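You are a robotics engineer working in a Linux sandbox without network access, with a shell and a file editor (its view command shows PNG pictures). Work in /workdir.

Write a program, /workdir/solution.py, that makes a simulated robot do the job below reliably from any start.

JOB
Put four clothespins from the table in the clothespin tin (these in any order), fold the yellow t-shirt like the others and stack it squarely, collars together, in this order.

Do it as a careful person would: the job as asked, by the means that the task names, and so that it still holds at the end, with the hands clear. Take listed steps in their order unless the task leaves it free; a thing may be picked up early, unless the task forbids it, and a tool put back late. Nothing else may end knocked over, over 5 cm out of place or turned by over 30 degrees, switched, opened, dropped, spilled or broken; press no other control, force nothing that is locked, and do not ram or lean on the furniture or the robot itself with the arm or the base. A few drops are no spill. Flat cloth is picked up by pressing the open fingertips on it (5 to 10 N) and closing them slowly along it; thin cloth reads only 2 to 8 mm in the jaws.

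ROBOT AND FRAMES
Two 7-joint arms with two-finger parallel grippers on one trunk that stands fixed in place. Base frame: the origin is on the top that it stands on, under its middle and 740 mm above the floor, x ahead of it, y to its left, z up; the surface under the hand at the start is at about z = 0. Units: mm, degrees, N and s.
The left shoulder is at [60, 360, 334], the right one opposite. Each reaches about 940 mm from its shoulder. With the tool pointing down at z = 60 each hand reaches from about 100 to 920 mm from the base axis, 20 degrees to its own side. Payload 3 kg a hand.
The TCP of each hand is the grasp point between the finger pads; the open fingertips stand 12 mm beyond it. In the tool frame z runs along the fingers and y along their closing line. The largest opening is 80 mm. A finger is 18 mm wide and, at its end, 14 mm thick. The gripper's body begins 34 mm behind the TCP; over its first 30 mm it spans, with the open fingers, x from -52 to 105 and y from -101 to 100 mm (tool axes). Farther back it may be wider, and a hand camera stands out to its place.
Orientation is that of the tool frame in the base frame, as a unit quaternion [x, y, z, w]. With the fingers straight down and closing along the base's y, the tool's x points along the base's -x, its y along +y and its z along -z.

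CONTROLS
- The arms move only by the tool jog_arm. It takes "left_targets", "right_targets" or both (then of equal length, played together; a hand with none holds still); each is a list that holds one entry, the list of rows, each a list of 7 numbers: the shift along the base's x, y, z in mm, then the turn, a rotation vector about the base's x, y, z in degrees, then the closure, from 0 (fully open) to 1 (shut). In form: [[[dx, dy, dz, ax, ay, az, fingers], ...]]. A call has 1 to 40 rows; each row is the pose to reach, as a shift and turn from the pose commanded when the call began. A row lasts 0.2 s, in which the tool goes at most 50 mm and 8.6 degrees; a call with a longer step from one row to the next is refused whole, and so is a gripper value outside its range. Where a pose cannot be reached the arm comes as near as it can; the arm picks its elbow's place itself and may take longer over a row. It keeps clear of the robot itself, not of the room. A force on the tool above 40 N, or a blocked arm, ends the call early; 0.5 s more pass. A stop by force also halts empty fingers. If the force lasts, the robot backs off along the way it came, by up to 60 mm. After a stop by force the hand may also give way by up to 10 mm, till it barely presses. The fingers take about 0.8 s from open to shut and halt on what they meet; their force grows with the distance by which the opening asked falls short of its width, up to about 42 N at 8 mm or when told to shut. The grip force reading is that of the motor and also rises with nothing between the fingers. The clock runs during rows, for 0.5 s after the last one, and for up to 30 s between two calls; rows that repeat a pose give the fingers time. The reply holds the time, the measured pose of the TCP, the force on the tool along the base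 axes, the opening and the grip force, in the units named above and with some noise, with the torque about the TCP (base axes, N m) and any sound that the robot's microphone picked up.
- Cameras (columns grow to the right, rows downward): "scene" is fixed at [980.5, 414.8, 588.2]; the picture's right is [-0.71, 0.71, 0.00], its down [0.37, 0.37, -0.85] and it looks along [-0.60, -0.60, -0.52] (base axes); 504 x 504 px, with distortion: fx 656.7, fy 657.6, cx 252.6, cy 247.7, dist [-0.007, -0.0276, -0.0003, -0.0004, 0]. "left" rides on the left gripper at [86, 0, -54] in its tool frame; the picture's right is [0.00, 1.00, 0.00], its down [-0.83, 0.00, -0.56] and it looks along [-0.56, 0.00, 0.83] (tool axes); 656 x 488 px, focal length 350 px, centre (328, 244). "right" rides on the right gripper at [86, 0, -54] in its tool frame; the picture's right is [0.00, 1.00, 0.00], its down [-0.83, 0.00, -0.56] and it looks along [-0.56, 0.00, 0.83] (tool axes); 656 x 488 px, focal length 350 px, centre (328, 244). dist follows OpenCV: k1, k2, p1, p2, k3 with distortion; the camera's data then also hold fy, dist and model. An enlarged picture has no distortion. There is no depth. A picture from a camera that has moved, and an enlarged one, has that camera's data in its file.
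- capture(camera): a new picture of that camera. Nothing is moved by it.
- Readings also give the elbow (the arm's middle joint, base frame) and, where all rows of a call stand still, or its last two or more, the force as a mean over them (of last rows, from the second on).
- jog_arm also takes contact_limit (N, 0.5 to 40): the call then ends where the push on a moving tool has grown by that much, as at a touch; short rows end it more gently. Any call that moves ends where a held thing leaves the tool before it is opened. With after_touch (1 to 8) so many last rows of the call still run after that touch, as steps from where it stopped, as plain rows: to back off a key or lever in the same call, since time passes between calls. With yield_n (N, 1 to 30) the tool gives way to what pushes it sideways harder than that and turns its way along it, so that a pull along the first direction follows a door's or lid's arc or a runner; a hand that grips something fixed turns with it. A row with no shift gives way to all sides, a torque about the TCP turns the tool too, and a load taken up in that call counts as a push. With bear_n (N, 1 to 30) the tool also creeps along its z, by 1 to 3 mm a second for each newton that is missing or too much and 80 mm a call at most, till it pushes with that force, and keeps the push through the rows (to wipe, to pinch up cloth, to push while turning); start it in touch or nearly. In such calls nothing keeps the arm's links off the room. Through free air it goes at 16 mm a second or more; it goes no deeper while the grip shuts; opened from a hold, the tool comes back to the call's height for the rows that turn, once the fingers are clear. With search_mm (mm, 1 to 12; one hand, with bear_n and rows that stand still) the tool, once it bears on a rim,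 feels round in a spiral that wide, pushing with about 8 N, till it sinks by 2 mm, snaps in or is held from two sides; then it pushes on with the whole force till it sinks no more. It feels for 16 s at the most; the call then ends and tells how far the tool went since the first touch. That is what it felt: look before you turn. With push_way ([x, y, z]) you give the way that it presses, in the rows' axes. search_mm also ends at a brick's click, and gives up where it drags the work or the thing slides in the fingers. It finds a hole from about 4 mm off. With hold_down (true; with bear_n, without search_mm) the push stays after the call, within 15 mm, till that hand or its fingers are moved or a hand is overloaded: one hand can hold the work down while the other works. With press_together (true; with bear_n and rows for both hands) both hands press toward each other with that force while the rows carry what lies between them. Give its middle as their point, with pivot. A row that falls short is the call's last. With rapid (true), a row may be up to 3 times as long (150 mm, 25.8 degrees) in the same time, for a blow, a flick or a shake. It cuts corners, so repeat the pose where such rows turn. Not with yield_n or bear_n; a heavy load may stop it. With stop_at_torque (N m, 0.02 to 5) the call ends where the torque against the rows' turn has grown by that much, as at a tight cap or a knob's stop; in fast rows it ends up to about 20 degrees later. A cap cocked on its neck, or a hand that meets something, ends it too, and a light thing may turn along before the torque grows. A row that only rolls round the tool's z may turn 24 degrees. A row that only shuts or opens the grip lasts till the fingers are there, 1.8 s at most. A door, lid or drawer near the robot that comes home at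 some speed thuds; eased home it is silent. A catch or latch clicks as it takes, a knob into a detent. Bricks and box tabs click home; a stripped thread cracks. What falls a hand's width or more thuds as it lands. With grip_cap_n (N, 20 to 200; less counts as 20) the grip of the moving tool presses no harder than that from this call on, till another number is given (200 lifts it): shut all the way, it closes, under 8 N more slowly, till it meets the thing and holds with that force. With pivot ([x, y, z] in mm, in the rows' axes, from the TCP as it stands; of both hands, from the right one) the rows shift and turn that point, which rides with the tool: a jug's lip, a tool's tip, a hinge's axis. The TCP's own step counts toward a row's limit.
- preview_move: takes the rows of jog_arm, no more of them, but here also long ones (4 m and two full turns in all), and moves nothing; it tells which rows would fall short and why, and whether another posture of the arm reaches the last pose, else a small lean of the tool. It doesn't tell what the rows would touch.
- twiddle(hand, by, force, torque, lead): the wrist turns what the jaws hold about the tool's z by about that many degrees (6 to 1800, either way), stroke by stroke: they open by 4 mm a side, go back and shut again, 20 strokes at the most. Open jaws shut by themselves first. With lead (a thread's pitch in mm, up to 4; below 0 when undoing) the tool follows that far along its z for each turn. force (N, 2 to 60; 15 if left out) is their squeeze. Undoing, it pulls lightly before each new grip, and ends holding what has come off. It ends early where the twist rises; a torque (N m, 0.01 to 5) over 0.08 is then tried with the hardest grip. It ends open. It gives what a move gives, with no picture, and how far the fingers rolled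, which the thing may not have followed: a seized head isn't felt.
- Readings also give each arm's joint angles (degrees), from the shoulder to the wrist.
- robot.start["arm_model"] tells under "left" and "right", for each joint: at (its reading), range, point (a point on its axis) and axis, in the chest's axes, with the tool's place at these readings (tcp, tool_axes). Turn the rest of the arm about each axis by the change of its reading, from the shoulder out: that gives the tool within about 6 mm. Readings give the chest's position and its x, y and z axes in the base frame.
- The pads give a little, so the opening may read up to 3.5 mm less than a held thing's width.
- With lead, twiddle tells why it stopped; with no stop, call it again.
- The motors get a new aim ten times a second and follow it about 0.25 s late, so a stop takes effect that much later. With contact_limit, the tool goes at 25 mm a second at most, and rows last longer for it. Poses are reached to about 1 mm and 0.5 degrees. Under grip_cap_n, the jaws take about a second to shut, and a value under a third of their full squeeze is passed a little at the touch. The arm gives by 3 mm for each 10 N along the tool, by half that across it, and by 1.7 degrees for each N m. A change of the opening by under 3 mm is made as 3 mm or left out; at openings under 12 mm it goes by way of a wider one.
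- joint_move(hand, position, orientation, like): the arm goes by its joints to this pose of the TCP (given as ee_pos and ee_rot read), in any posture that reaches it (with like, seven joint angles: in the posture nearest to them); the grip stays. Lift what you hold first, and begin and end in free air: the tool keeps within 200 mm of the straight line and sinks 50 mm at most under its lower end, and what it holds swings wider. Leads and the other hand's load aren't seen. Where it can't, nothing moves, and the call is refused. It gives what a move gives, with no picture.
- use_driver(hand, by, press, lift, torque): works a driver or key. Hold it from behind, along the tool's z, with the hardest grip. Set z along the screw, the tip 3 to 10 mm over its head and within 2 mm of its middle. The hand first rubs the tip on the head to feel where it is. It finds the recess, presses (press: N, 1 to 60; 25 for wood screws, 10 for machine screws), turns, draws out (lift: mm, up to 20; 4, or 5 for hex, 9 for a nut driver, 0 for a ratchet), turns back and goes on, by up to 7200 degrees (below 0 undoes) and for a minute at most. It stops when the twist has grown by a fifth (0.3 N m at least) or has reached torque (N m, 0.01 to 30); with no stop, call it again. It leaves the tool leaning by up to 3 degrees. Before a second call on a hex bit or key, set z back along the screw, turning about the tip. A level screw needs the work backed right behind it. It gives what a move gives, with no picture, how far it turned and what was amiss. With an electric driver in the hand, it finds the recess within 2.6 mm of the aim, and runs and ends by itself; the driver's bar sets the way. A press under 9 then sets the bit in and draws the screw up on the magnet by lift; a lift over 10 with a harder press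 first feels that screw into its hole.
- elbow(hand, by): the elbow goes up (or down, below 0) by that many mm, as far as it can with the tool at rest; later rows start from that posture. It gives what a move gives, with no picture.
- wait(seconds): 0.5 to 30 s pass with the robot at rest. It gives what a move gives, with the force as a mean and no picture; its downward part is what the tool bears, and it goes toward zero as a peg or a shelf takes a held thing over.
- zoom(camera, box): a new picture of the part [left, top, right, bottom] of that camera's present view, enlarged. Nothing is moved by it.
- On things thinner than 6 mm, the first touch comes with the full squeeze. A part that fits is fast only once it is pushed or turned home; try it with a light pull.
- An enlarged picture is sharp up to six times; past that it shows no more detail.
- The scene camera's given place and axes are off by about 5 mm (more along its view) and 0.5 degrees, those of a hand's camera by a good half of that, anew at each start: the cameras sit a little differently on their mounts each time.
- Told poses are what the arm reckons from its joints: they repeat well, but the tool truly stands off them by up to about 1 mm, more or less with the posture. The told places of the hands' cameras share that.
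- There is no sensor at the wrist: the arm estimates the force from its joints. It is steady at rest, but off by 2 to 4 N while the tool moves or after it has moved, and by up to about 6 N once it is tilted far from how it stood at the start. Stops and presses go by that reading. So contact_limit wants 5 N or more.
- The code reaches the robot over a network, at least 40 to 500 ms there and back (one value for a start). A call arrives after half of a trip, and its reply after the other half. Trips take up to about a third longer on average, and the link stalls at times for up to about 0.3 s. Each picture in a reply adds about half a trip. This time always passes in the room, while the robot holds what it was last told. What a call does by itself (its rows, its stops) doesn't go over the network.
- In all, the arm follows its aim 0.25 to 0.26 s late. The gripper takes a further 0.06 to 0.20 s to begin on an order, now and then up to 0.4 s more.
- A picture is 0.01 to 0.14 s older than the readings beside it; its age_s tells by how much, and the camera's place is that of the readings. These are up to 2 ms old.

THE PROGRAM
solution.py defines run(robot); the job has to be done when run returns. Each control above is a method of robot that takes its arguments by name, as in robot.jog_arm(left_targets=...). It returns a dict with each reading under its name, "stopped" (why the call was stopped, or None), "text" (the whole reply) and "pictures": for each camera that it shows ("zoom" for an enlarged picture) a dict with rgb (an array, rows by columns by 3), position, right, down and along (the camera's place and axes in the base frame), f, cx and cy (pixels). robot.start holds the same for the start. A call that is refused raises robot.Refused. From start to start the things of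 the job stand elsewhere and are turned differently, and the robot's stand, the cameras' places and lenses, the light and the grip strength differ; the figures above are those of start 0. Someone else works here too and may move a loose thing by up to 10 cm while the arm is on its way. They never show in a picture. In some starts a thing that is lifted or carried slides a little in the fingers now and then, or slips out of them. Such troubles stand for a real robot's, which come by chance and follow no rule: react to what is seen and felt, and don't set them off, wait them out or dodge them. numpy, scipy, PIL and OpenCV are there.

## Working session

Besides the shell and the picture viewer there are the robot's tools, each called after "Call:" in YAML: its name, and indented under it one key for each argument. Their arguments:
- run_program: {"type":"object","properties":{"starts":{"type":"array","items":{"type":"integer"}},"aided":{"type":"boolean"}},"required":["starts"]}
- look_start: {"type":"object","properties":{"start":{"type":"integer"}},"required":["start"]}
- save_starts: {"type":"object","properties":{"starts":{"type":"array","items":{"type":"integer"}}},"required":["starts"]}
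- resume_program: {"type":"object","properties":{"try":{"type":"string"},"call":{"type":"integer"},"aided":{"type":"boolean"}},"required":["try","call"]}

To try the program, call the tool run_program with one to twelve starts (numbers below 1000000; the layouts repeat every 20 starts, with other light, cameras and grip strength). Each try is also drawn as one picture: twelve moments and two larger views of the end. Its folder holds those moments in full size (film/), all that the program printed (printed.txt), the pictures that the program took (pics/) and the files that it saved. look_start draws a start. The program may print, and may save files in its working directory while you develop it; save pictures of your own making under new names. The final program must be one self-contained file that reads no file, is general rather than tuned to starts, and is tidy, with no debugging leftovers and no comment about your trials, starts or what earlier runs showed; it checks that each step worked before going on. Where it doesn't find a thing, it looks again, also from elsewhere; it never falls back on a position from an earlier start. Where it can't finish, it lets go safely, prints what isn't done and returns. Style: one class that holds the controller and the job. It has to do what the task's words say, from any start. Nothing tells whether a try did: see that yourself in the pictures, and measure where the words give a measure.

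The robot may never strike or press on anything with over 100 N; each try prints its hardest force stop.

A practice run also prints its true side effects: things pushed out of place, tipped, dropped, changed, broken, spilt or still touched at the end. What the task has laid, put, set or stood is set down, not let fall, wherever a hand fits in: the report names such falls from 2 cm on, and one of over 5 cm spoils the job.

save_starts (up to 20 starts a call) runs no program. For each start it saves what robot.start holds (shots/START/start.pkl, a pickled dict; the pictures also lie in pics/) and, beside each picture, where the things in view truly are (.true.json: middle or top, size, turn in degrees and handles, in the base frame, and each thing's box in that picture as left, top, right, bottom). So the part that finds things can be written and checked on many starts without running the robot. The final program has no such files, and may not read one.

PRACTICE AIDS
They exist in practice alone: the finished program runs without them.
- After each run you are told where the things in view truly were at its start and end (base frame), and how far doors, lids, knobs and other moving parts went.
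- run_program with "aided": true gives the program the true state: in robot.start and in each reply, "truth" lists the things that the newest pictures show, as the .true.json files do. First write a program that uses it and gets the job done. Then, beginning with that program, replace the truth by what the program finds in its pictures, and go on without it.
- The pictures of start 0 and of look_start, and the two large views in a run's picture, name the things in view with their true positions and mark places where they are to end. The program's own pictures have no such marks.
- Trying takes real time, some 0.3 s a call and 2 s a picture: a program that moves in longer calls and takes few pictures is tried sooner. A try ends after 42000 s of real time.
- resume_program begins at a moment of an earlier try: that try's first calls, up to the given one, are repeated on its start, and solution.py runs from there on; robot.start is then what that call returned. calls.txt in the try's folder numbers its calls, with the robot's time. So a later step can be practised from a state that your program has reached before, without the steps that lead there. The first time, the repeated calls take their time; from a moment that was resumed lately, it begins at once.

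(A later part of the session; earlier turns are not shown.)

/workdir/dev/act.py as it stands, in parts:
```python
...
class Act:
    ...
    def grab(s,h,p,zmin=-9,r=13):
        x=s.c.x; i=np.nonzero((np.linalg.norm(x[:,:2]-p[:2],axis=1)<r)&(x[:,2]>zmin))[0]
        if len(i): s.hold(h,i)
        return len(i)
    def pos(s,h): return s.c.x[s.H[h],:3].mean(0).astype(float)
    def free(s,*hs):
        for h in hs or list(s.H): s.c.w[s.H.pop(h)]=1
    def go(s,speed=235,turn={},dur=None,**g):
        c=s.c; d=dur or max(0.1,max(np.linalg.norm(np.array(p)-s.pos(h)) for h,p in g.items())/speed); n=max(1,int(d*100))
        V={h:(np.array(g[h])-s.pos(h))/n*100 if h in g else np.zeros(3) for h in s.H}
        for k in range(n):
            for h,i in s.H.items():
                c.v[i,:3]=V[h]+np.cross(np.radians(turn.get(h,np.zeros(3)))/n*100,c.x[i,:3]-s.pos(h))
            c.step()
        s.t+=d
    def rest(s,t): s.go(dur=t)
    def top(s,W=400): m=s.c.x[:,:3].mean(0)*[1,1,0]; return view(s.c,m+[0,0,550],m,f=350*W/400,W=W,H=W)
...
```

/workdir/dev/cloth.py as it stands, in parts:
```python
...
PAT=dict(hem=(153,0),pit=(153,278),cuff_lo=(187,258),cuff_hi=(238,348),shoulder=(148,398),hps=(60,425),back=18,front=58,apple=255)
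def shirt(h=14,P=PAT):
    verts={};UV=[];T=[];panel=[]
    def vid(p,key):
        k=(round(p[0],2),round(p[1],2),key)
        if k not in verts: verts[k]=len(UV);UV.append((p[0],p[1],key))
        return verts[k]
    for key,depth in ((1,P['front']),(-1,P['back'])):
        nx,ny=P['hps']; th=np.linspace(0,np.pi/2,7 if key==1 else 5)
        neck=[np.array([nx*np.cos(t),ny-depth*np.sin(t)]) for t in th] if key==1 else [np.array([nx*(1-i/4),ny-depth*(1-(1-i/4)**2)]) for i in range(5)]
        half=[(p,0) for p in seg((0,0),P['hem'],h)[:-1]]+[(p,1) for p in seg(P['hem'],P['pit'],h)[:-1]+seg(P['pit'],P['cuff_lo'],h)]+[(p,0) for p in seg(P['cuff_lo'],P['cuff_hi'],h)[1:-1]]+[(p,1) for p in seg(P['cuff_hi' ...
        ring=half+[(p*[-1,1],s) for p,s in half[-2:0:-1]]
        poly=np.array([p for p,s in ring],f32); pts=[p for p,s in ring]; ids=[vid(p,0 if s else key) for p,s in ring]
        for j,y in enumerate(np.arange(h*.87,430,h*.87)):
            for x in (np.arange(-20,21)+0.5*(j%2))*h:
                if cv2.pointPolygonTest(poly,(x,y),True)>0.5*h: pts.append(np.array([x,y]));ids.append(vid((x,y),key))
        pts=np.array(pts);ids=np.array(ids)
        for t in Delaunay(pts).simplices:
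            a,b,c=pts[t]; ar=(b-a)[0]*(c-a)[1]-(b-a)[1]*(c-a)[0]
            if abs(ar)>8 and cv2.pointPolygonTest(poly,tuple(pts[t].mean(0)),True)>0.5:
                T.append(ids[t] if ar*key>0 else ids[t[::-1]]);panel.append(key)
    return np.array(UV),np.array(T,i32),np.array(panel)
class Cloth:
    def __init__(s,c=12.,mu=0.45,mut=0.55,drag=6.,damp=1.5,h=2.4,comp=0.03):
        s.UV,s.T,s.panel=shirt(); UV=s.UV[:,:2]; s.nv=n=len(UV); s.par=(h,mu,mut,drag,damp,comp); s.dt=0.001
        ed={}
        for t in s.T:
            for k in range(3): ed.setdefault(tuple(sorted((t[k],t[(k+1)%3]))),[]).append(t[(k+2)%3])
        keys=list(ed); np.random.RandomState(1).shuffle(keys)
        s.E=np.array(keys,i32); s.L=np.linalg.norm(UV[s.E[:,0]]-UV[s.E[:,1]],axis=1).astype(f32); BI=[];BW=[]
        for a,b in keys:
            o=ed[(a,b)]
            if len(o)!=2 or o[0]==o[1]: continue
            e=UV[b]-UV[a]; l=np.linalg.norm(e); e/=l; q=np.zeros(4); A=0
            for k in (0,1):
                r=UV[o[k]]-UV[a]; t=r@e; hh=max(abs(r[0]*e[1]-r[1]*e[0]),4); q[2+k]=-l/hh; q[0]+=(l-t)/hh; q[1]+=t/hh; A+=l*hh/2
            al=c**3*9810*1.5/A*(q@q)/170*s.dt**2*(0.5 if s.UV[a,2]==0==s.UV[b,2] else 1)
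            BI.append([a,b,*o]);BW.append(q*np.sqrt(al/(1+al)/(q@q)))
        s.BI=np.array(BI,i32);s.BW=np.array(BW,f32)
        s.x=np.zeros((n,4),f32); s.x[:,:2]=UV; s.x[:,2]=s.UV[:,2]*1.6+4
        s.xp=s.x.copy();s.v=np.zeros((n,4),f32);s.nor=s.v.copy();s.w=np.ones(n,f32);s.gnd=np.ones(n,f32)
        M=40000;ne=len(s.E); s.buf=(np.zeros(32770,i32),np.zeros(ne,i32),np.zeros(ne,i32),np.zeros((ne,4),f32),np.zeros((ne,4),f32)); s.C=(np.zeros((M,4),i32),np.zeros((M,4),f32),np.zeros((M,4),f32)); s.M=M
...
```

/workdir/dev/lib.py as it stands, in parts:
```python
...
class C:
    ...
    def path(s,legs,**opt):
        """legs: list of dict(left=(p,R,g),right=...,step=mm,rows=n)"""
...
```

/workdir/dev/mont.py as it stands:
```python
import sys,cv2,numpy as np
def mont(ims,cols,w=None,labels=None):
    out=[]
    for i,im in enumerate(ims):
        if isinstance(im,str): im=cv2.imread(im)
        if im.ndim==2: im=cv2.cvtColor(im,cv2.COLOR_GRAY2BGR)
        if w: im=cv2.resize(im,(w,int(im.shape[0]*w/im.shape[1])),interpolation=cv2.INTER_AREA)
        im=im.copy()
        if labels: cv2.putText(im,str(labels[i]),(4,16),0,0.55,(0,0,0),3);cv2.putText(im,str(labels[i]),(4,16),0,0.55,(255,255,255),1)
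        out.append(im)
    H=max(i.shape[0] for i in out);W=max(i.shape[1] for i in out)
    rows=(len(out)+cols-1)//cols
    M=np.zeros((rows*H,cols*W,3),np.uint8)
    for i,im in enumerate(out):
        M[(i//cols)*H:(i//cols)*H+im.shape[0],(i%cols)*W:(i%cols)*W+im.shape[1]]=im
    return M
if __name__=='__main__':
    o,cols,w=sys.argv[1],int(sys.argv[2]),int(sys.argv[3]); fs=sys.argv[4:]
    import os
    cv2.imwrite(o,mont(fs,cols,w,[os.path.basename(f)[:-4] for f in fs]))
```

View /tmp/a.png

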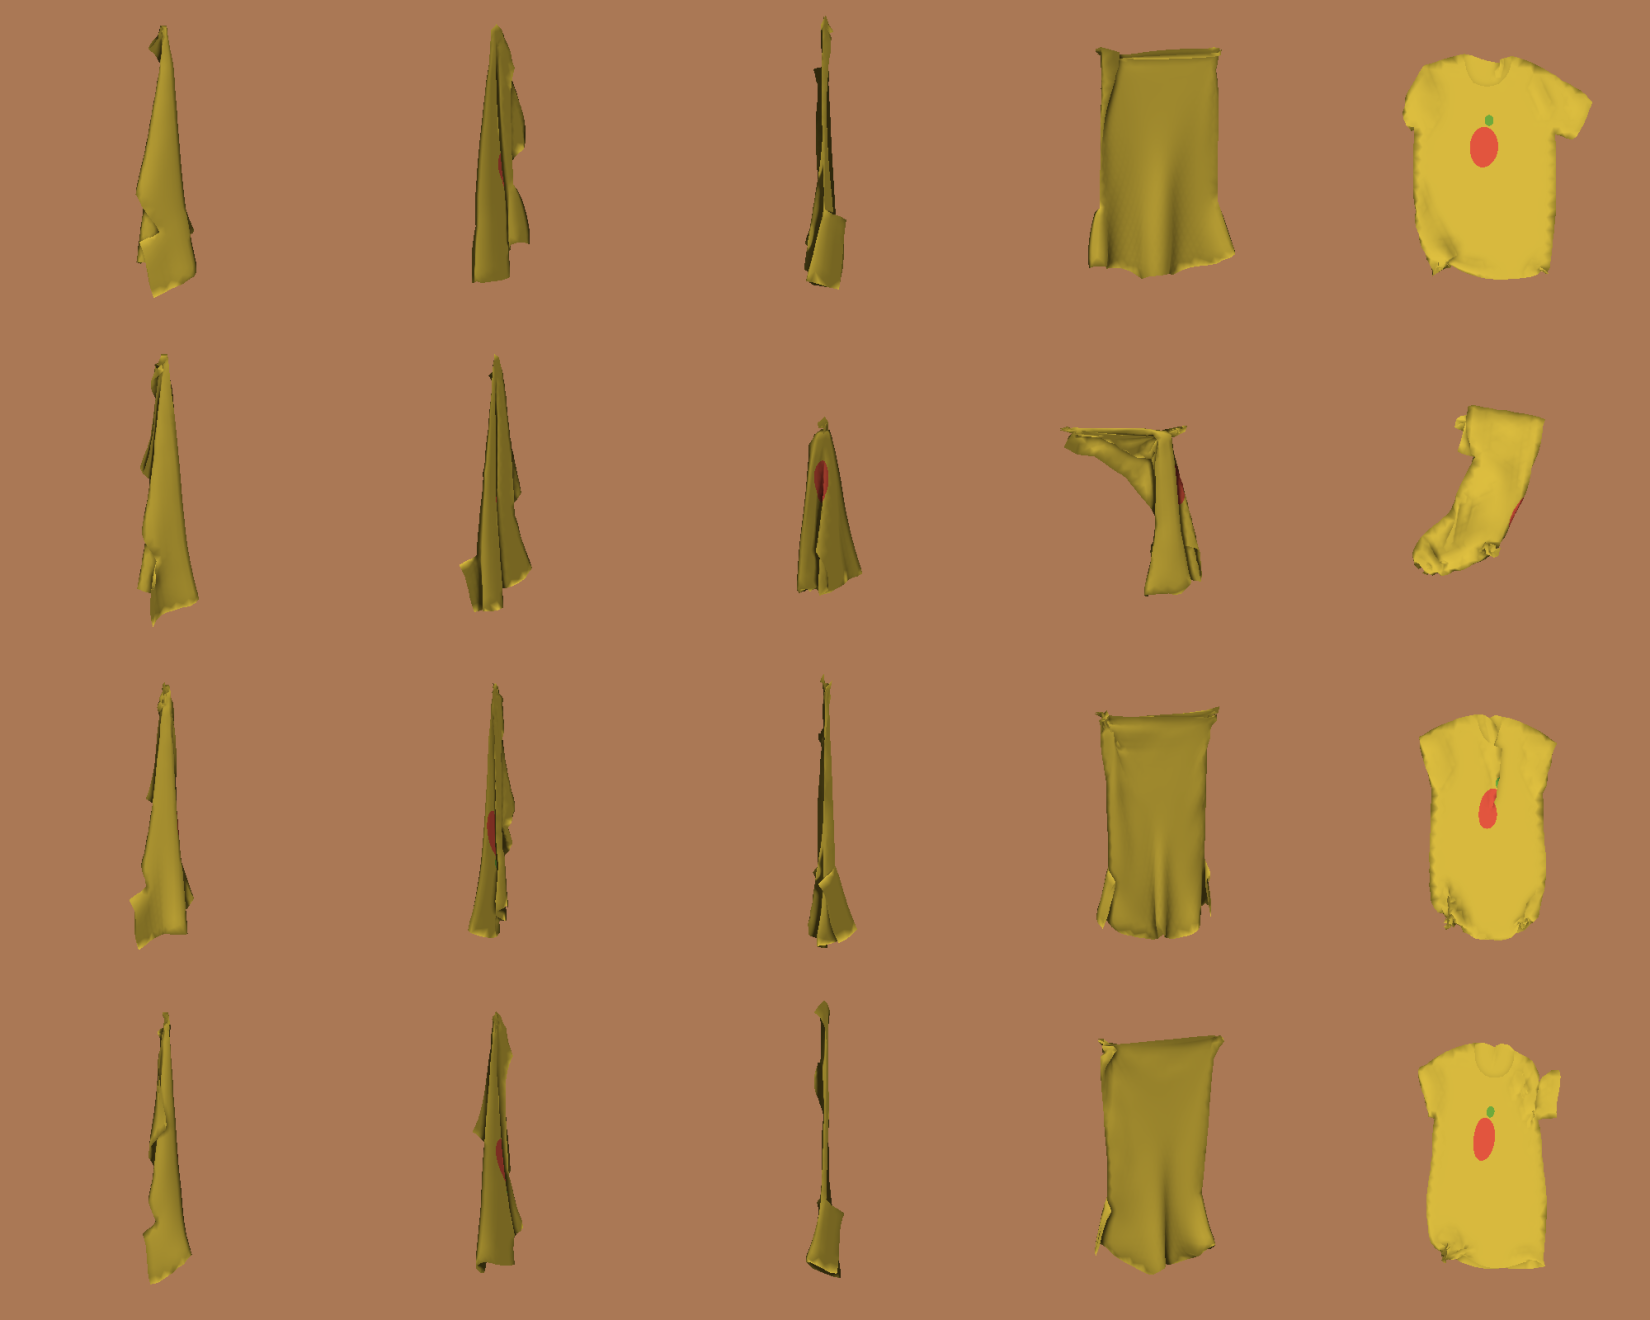

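```bash
cd /workdir
sed -i "s/^PAT=.*/PAT=dict(hem=(172,0),pit=(172,285),cuff_lo=(197,268),cuff_hi=(248,355),shoulder=(162,412),hps=(60,440),back=18,front=58,apple=265)/; s/h=2.4,comp=0.03/h=2.4,comp=0.15/; s/c=12\.,mu/c=10.,mu/; s/np.arange(h\*.87,430/np.arange(h*.87,460/; s/def shirt(h=14/def shirt(h=15/" dev/cloth.py
cat > /tmp/t3.py <<'E'
import sys,time,pickle;sys.path.insert(0,'/workdir/dev')
from act import *
from multiprocessing import Pool
def unit(v): return v/np.linalg.norm(v)
def heap(a,rs):
    c=a.c; i=rs.randint(c.nv); a.grab('l',c.x[i]); p=a.pos('l')
    a.go(l=[0,0,560],speed=450); a.rest(0.4); a.go(l=[rs.randn()*20,rs.randn()*20,110],speed=300); a.free(); a.rest(0.6)
def strip(a,top,sg):
    a.go(l=a.pos('l')*[1,1,0]+[0,0,150],speed=300);a.go(l=[0,-sg*330,top],speed=300); a.go(l=[0,sg*270,15],speed=235); p=a.pos('l'); a.free(); a.rest(0.5)
    P=a.c.x[:,:2]; s=P[:,1]*sg; tip=P[s<s.min()+5].mean(0); e=unit(P[np.linalg.norm(P-tip,axis=1)<45].mean(0)-tip)
    return p,tip+e*14
def uv(a,h): return [tuple(map(int,u)) for u in np.unique((a.c.UV[a.H[h],:2]/40).round()*40,axis=0)][::2]
def job(seed):
    rs=np.random.RandomState(seed);a=Act(c=rs.uniform(9,13));c=a.c;ims=[]
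    heap(a,rs); pickle.dump(c.x,open(f'/tmp/heap{seed}.pkl','wb'))
    i=c.x[:,2].argmax(); a.grab('l',c.x[i],c.x[i,2]-30,18); s=str(seed)
    p,t=strip(a,450,1); ims.append(a.top()); a.grab('l',t); s+=f' {np.linalg.norm(p[:2]-t):.0f} {uv(a,"l")}'
    p,t=strip(a,540,-1); ims.append(a.top()); a.grab('l',t);a.grab('r',p); L=np.linalg.norm(p[:2]-t); s+=f' {L:.0f} {uv(a,"l")} {uv(a,"r")}'
    a.go(l=[-150,L/2,380],r=[-150,-L/2,380]);a.rest(0.3);a.go(l=[280,L/2,15],r=[280,-L/2,15]);a.free();a.rest(0.5);ims.append(a.top())
    pickle.dump(c.x,open(f'/tmp/diag{seed}.pkl','wb'))
    print(s,flush=True);return ims
with Pool(2) as p: R=p.map(job,range(12))
cv2.imwrite('/tmp/a.png',mont(sum(R,[]),6,300))
E
time python3 /tmp/t3.py
```

```text
2 241 [(-160, 0)] 460 [(120, 360), (160, 360)] [(-160, 0)]
0 368 [(240, 360)] 490 [(-160, 0), (-120, 0)] [(240, 360)]
3 294 [(-160, 0)] 470 [(240, 360)] [(-160, 0)]
4 353 [(-240, 360)] 431 [(200, 360)] [(-240, 360)]
6 379 [(200, 360)] 453 [(-160, 0), (-160, 80), (-120, 0), (-80, 0)] [(200, 360)]
5 227 [(-240, 360), (-200, 400), (-160, 400)] 432 [(120, 0), (160, 40)] [(-240, 360), (-200, 360), (-160, 360)]
7 240 [(-160, 0)] 408 [(40, 400), (80, 440)] [(-160, 0)]
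8 294 [(240, 360)] 510 [(-160, 0)] [(240, 360)]
10 313 [(-200, 400), (-160, 400)] 473 [(120, 0)] [(-200, 360), (-160, 360)]
9 216 [(-240, 320), (-200, 320), (160, 0), (240, 360)] 259 [(-160, 80)] [(-240, 320), (-200, 320), (120, 0), (240, 320)]multiprocessing.pool.RemoteTraceback: 
"""
Traceback (most recent call last):
  File "/tmp/t3.py", line 18, in job
    p,t=strip(a,540,-1); ims.append(a.top()); a.grab('l',t);a.grab('r',p); L=np.linalg.norm(p[:2]-t); s+=f' {L:.0f} {uv(a,"l")} {uv(a,"r")}'
                                                                                                                                 ~~^^^^^^^
  File "/tmp/t3.py", line 12, in uv
    def uv(a,h): return [tuple(map(int,u)) for u in np.unique((a.c.UV[a.H[h],:2]/40).round()*40,axis=0)][::2]
                                                                      ~~~^^^
KeyError: 'r'
"""

The above exception was the direct cause of the following exception:

Traceback (most recent call last):
  File "/tmp/t3.py", line 22, in <module>
    with Pool(2) as p: R=p.map(job,range(12))
                         ~~~~~^^^^^^^^^^^^^^^
KeyError: 'r'

real	1m47.641s
user	3m32.682s
sys	0m0.204s
```

View /tmp/a.png

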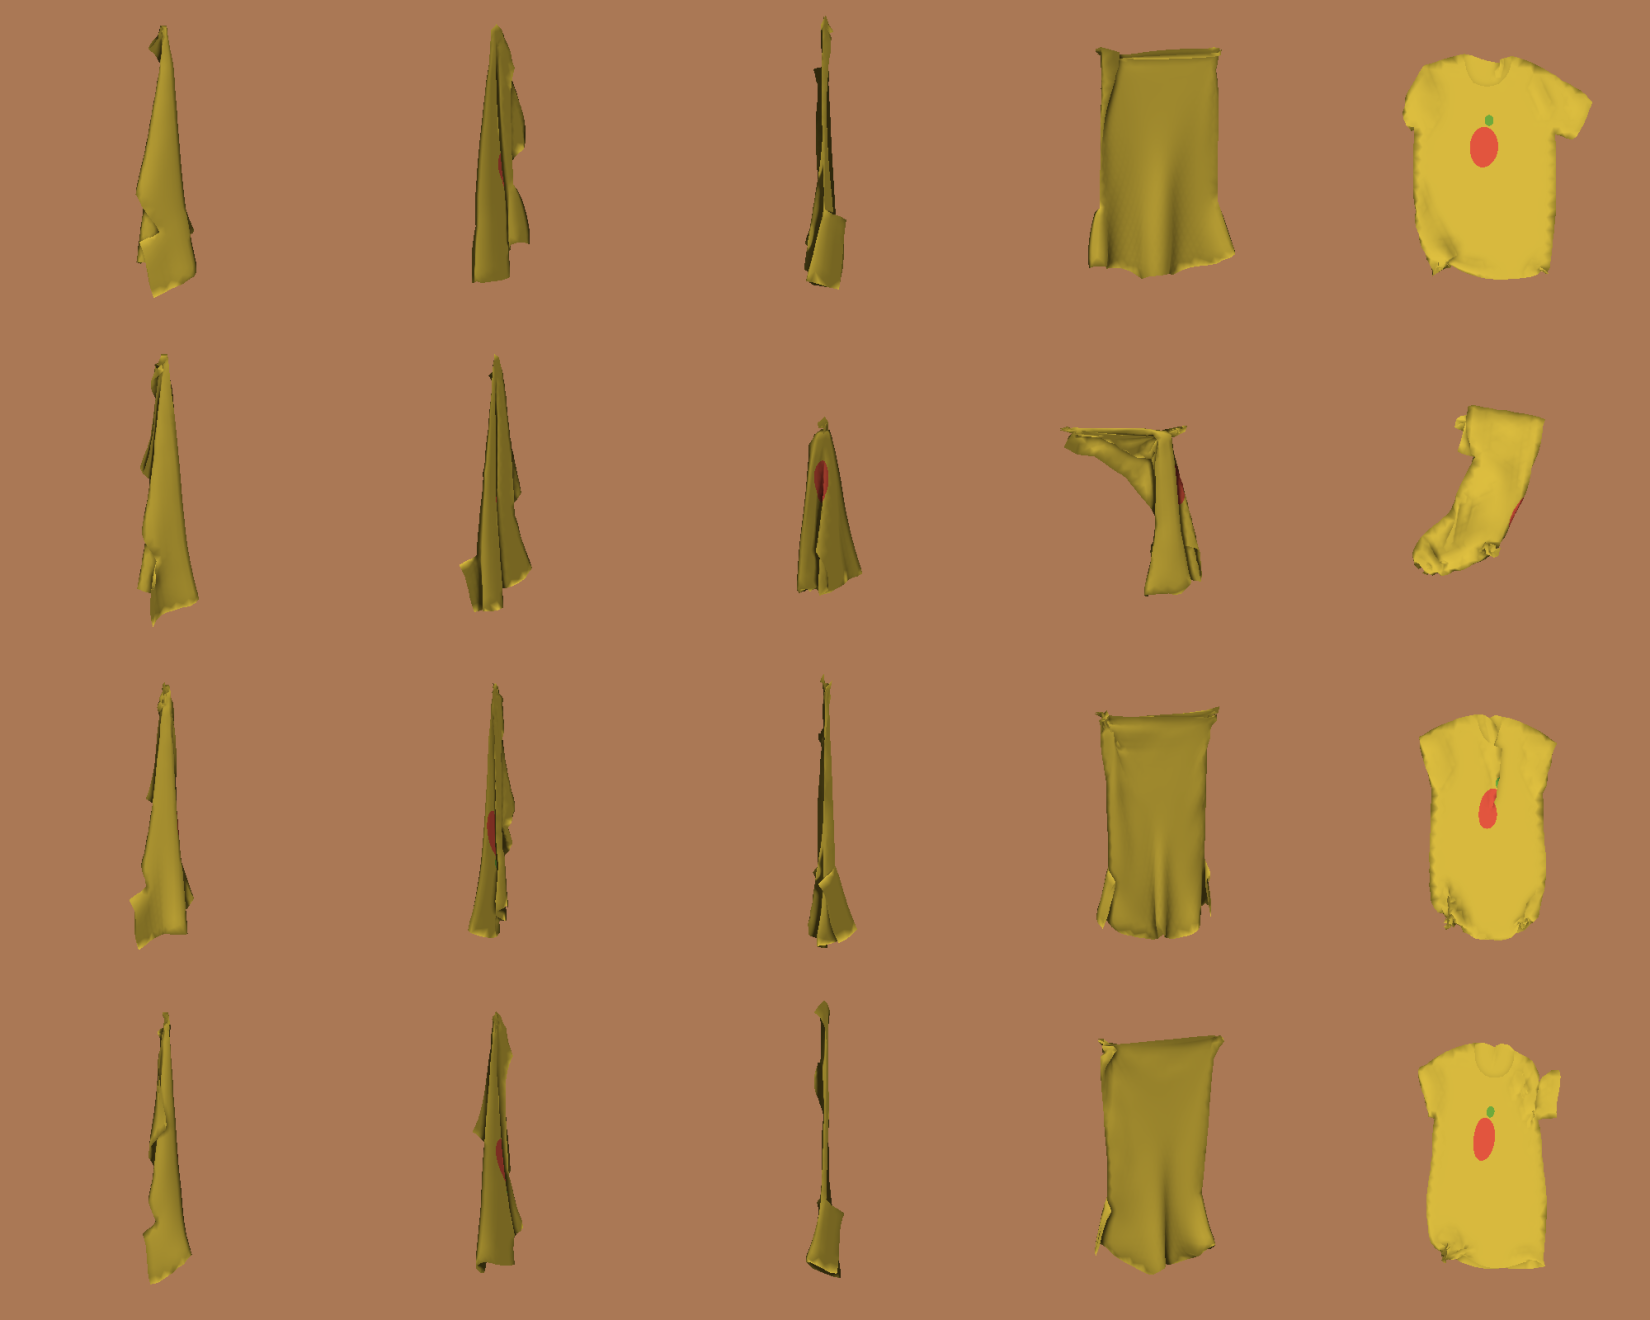

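```bash
cd /workdir; ls; ls dev runs; wc -l dev/*.py
```

```text
dev
pics
runs
shots
solution.py
start0
dev:
__pycache__
act.py
arm.py
cloth.py
jit.py
lib.py
mont.py

runs:
002_start1
003_start0
004_start0
004_start1
004_start3
005_start16
005_start2
006_start0
   24 dev/act.py
   26 dev/arm.py
  259 dev/cloth.py
  132 dev/jit.py
   95 dev/lib.py
   20 dev/mont.py
  556 total
```

```bash
cd /workdir; cat dev/lib.py; cat dev/arm.py
```

```text
import numpy as np, time, cv2, pickle
from scipy.spatial.transform import Rotation as Rot, Slerp
from arm import arm,gap
np.set_printoptions(precision=0,suppress=True,linewidth=200)
DOWN = Rot.from_quat([0,1,0,0])
CAM=np.array([86.,0,-54])
def pose(yaw=0,pitch=0,roll=0):
    return Rot.from_euler('ZYX',[yaw,pitch,roll],degrees=True)*DOWN
def unit(v): v=np.asarray(v,float); return v/np.linalg.norm(v)
def rays(pic,uv):
    uv=np.asarray(uv,float)
    return ((uv[...,:1]-pic['cx'])/pic['f'])*pic['right']+((uv[...,1:]-pic['cy'])/pic['f'])*pic['down']+pic['along']
def project(pic,P):
    d=np.asarray(P,float)-pic['position']; z=d@pic['along']; z=np.where(z>1,z,1e-3)
    return np.stack([pic['cx']+pic['f']*(d@pic['right'])/z,pic['cy']+pic['f']*(d@pic['down'])/z],-1)
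def on_plane(pic,uv,z=0):
    r=rays(pic,uv); return pic['position']+r*((z-pic['position'][2])/r[...,2:])
def yellow(rgb):
    a=np.log(cv2.GaussianBlur(rgb,(0,0),0.8).astype(np.float32)+6)
    rg=a[...,0]-a[...,1]; gb=a[...,1]-a[...,2]
    return ((gb-rg>0.42)&(rg>-0.1)&(rg<0.35)&(rgb.max(-1)>40)).astype(np.uint8)
def biggest(m):
    n,l,st,_=cv2.connectedComponentsWithStats(m)
    return (l==1+np.argmax(st[1:,4])).astype(np.uint8) if n>1 else m
class C:
    def __init__(s,robot):
        s.r=robot; s.last=robot.start; s.t0=time.time(); s.n=0
        s.grip={h:float(s.last[h+'_grip_width']<40) for h in ('left','right')}
    def pos(s,h): return np.array(s.last[h+'_ee_pos'],float)
    def rot(s,h): return Rot.from_quat(s.last[h+'_ee_rot'])
    def width(s,h): return s.last[h+'_grip_width']
    def jog(s,**kw):
        t=time.time(); c=s.last['clock']; s.last=s.r.jog_arm(**kw); s.n+=1
        hs=[h for h in ('left','right') if h+'_targets' in kw]
        print(f"#{s.n} {len(kw[hs[0]+'_targets'][0])}r t={s.last['clock']} real {time.time()-t:.0f}",s.last['stopped'] or '',*[f"{h[0]} {s.pos(h)} w{s.width(h)} F{np.array(s.last[h+'_wrist_force'])}" for h in hs],flush=True)
    def path(s,legs,**opt):
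        """legs: list of dict(left=(p,R,g),right=...,step=mm,rows=n)"""
        hs=[h for h in ('left','right') if any(h in l for l in legs)]
        cur={h:(s.pos(h),s.rot(h),s.grip[h]) for h in hs}; seq=[]
        for l in legs:
            n=l.get('rows',1); goal={}; k=3 if opt.get('rapid') else 1
            for h in hs:
                g=(tuple(l.get(h,()))+(None,)*3)[:3]
                goal[h]=tuple(c if v is None else v for c,v in zip(cur[h],g))
                n=max(n,int(np.ceil(max(np.linalg.norm(goal[h][0]-cur[h][0])/l.get('step',47*k),np.degrees((goal[h][1]*cur[h][1].inv()).magnitude())/(8*k)))))
            for i in range(1,n+1):
                t=i/n
                seq.append({h:(cur[h][0]+(np.array(goal[h][0],float)-cur[h][0])*t,Rot.from_rotvec((goal[h][1]*cur[h][1].inv()).as_rotvec()*t)*cur[h][1],cur[h][2]+(goal[h][2]-cur[h][2])*t) for h in hs})
            cur={h:(np.array(goal[h][0],float),)+goal[h][1:] for h in hs}
        base={h:(s.pos(h),s.rot(h)) for h in hs}
        M={h:arm(h,np.array([r[h][0] if h in r else s.pos(h) for r in seq]),np.array([(r[h][1] if h in r else s.rot(h)).as_matrix() for r in seq])) for h in ('left','right')}
        G=gap(M['left'][0],M['right'][0]); sl=min(M[h][1].min() for h in hs)
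        if G.min()<40 or sl<10: print('   model gap',G.min().round(),'slack',sl.round())
        if G.min()<5: raise RuntimeError('too close')
        for i in range(0,len(seq),40):
            part=seq[i:i+40]
            s.jog(**{h+'_targets':[[[*map(float,r[h][0]-base[h][0]),*map(float,(r[h][1]*base[h][1].inv()).as_rotvec(degrees=True)),float(r[h][2])] for r in part]] for h in hs},**opt)
            for h in hs: s.grip[h]=part[-1][h][2]; base[h]=part[-1][h][:2]
            if s.last['stopped']: return False
        for h in hs:
            e=np.linalg.norm(s.pos(h)-cur[h][0]); a=np.degrees((s.rot(h)*cur[h][1].inv()).magnitude())
            if (e>6 or a>3) and 'bear_n' not in opt: print('   SHORT',h,round(e),round(a),s.last[h+'_joint angles'],s.extra())
            if e>25: raise RuntimeError('short')
        return True
    def extra(s): return ' | '.join(l for l in s.last['text'].split('\n') if not l.startswith(('left_','right_','clock','chest','left joints','right joints')))
    def move(s,step=None,rows=1,opt={},**g):
        l=dict(g,rows=rows)
        if step: l['step']=step
        return s.path([l],**opt)
    def look(s,cam):
        r=s.r.capture(camera=cam); s.n+=1
        for o in r.get('truth',[]):
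            if o['name']=='yellow t-shirt': s.truth=o; print(f'#{s.n} look',cam,'own',np.array(o['own_corners']).astype(int).tolist(),'neck',o['neck'],'open',o['lies_open'])
        return r['pictures'][cam]
    def wait(s,t): s.last=s.r.wait(seconds=t); s.n+=1
    def cam_pose(s,campos,yaw,pitch):
        R=pose(yaw,pitch); return (np.array(campos,float)-R.apply(CAM),R)

def wrap(a,p=360): return (a+p/2)%p-p/2
def closing(dirv,tilt=0):
    """tool down, fingers closing along dirv"""
    return pose(wrap(np.degrees(np.arctan2(dirv[1],dirv[0]))-90,180))
def pinch(c,spots,opening=40,force=7,hover=70,extra=()):
    """spots: hand->(xy,R)"""
    g=1-opening/80
    legs=list(extra)+[{h:(np.r_[p[:2],hover],R,g) for h,(p,R) in spots.items()},{h:(np.r_[p[:2],17],) for h,(p,R) in spots.items()}]
    c.path(legs)
    rows=[[0]*6+[g]]*3+[[0]*6+[1-w/80] for w in (opening*0.68,opening*0.36,0)]
    c.jog(**{h+'_targets':[rows] for h in spots},bear_n=force)
    for h in spots: c.grip[h]=1
    print('   text:',c.last['text'].split('clock')[0][:200], [c.last[h+'_grip_force'] for h in spots])
def table_mask(pic):
    m=yellow(pic['rgb']); v,u=np.nonzero(m); P=on_plane(pic,np.c_[u,v],3)
    bad=(P[:,0]<0)|(P[:,0]>730)|(P[:,1]<-400)|(P[:,1]>720); m[v[bad],u[bad]]=0
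    return biggest(m)
import numpy as np
SIDE={'left':1,'right':-1}
def nrm(v): return v/np.maximum(np.linalg.norm(v,axis=-1,keepdims=True),1e-9)
def dot(a,b): return (a*b).sum(-1,keepdims=True)
HAND_BALLS=np.array([[0,-68,-66,40],[0,-23,-66,40],[0,23,-66,40],[0,68,-66,40],[-32,0,-58,26],[88,0,-58,26],[55,0,-85,22],[0,0,-12,26],[0,0,-120,52],[0,0,-165,56],[0,0,-215,56],[0,0,-245,50]],float)
def arm(hand,p,R):
    """p (n,3), R (n,3,3) -> balls (n,k,4), slack (n,) of reach/joint limits (>0 ok)"""
    S=np.array([60,360*SIDE[hand],333.]); z=R[:,:,2]; P7=p-207*z; up=np.array([0,0,1.])
    u=nrm((P7-S)*[1,1,0])
    for _ in range(4):
        W=P7-88*u; d=np.linalg.norm(W-S,axis=1,keepdims=True); e=(W-S)/d
        n=nrm(np.cross(up,e)); v=np.cross(e,n)
        a=(326.6**2-392.8**2+d*d)/(2*d); E=S+a*e+np.sqrt(np.maximum(326.6**2-a*a,0))*v
        f=nrm(W-E); f=0.978*f+0.21*np.cross(n,f)
        k=np.cross(f,z); k=nrm(k*np.sign(dot(k,n))+0.1*n); u=nrm(np.cross(z,k))
    j6=np.degrees(np.arctan2(dot(np.cross(f,z),k),dot(f,z)))[:,0]
    yaw=np.degrees(np.arctan2(dot(R[:,:,0],k),dot(-R[:,:,0],u)))[:,0]
    j7=(-yaw*SIDE[hand]+209+0)%360-209
    slack=np.min([d[:,0]-215,705-d[:,0],3*(j6+25),3*(170-j6),3*(112-j7),3*(j7+200)],axis=0)
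    pts=[S*[1,1,0.25]+0*p,S*[1,1,0.62]+0*p,S+0*p,(S+E)/2,E,E*.75+W*.25,(E+W)/2,E*.25+W*.75,W]
    rad=[95,80,95,75,85,70,65,75,75]
    B=np.concatenate([np.stack(pts,1),p[:,None]+np.einsum('nij,kj->nki',R,HAND_BALLS[:,:3])],1)
    return np.concatenate([B,np.broadcast_to(np.r_[rad,HAND_BALLS[:,3]][None,:,None],B.shape[:2]+(1,))],2),slack,dict(E=E,j6=j6,j7=j7,d=d[:,0])
def gap(A,B):
    D=np.linalg.norm(A[:,:,None,:3]-B[:,None,:,:3],axis=-1)-A[:,:,None,3]-B[:,None,:,3]
    return D.min((1,2))
```

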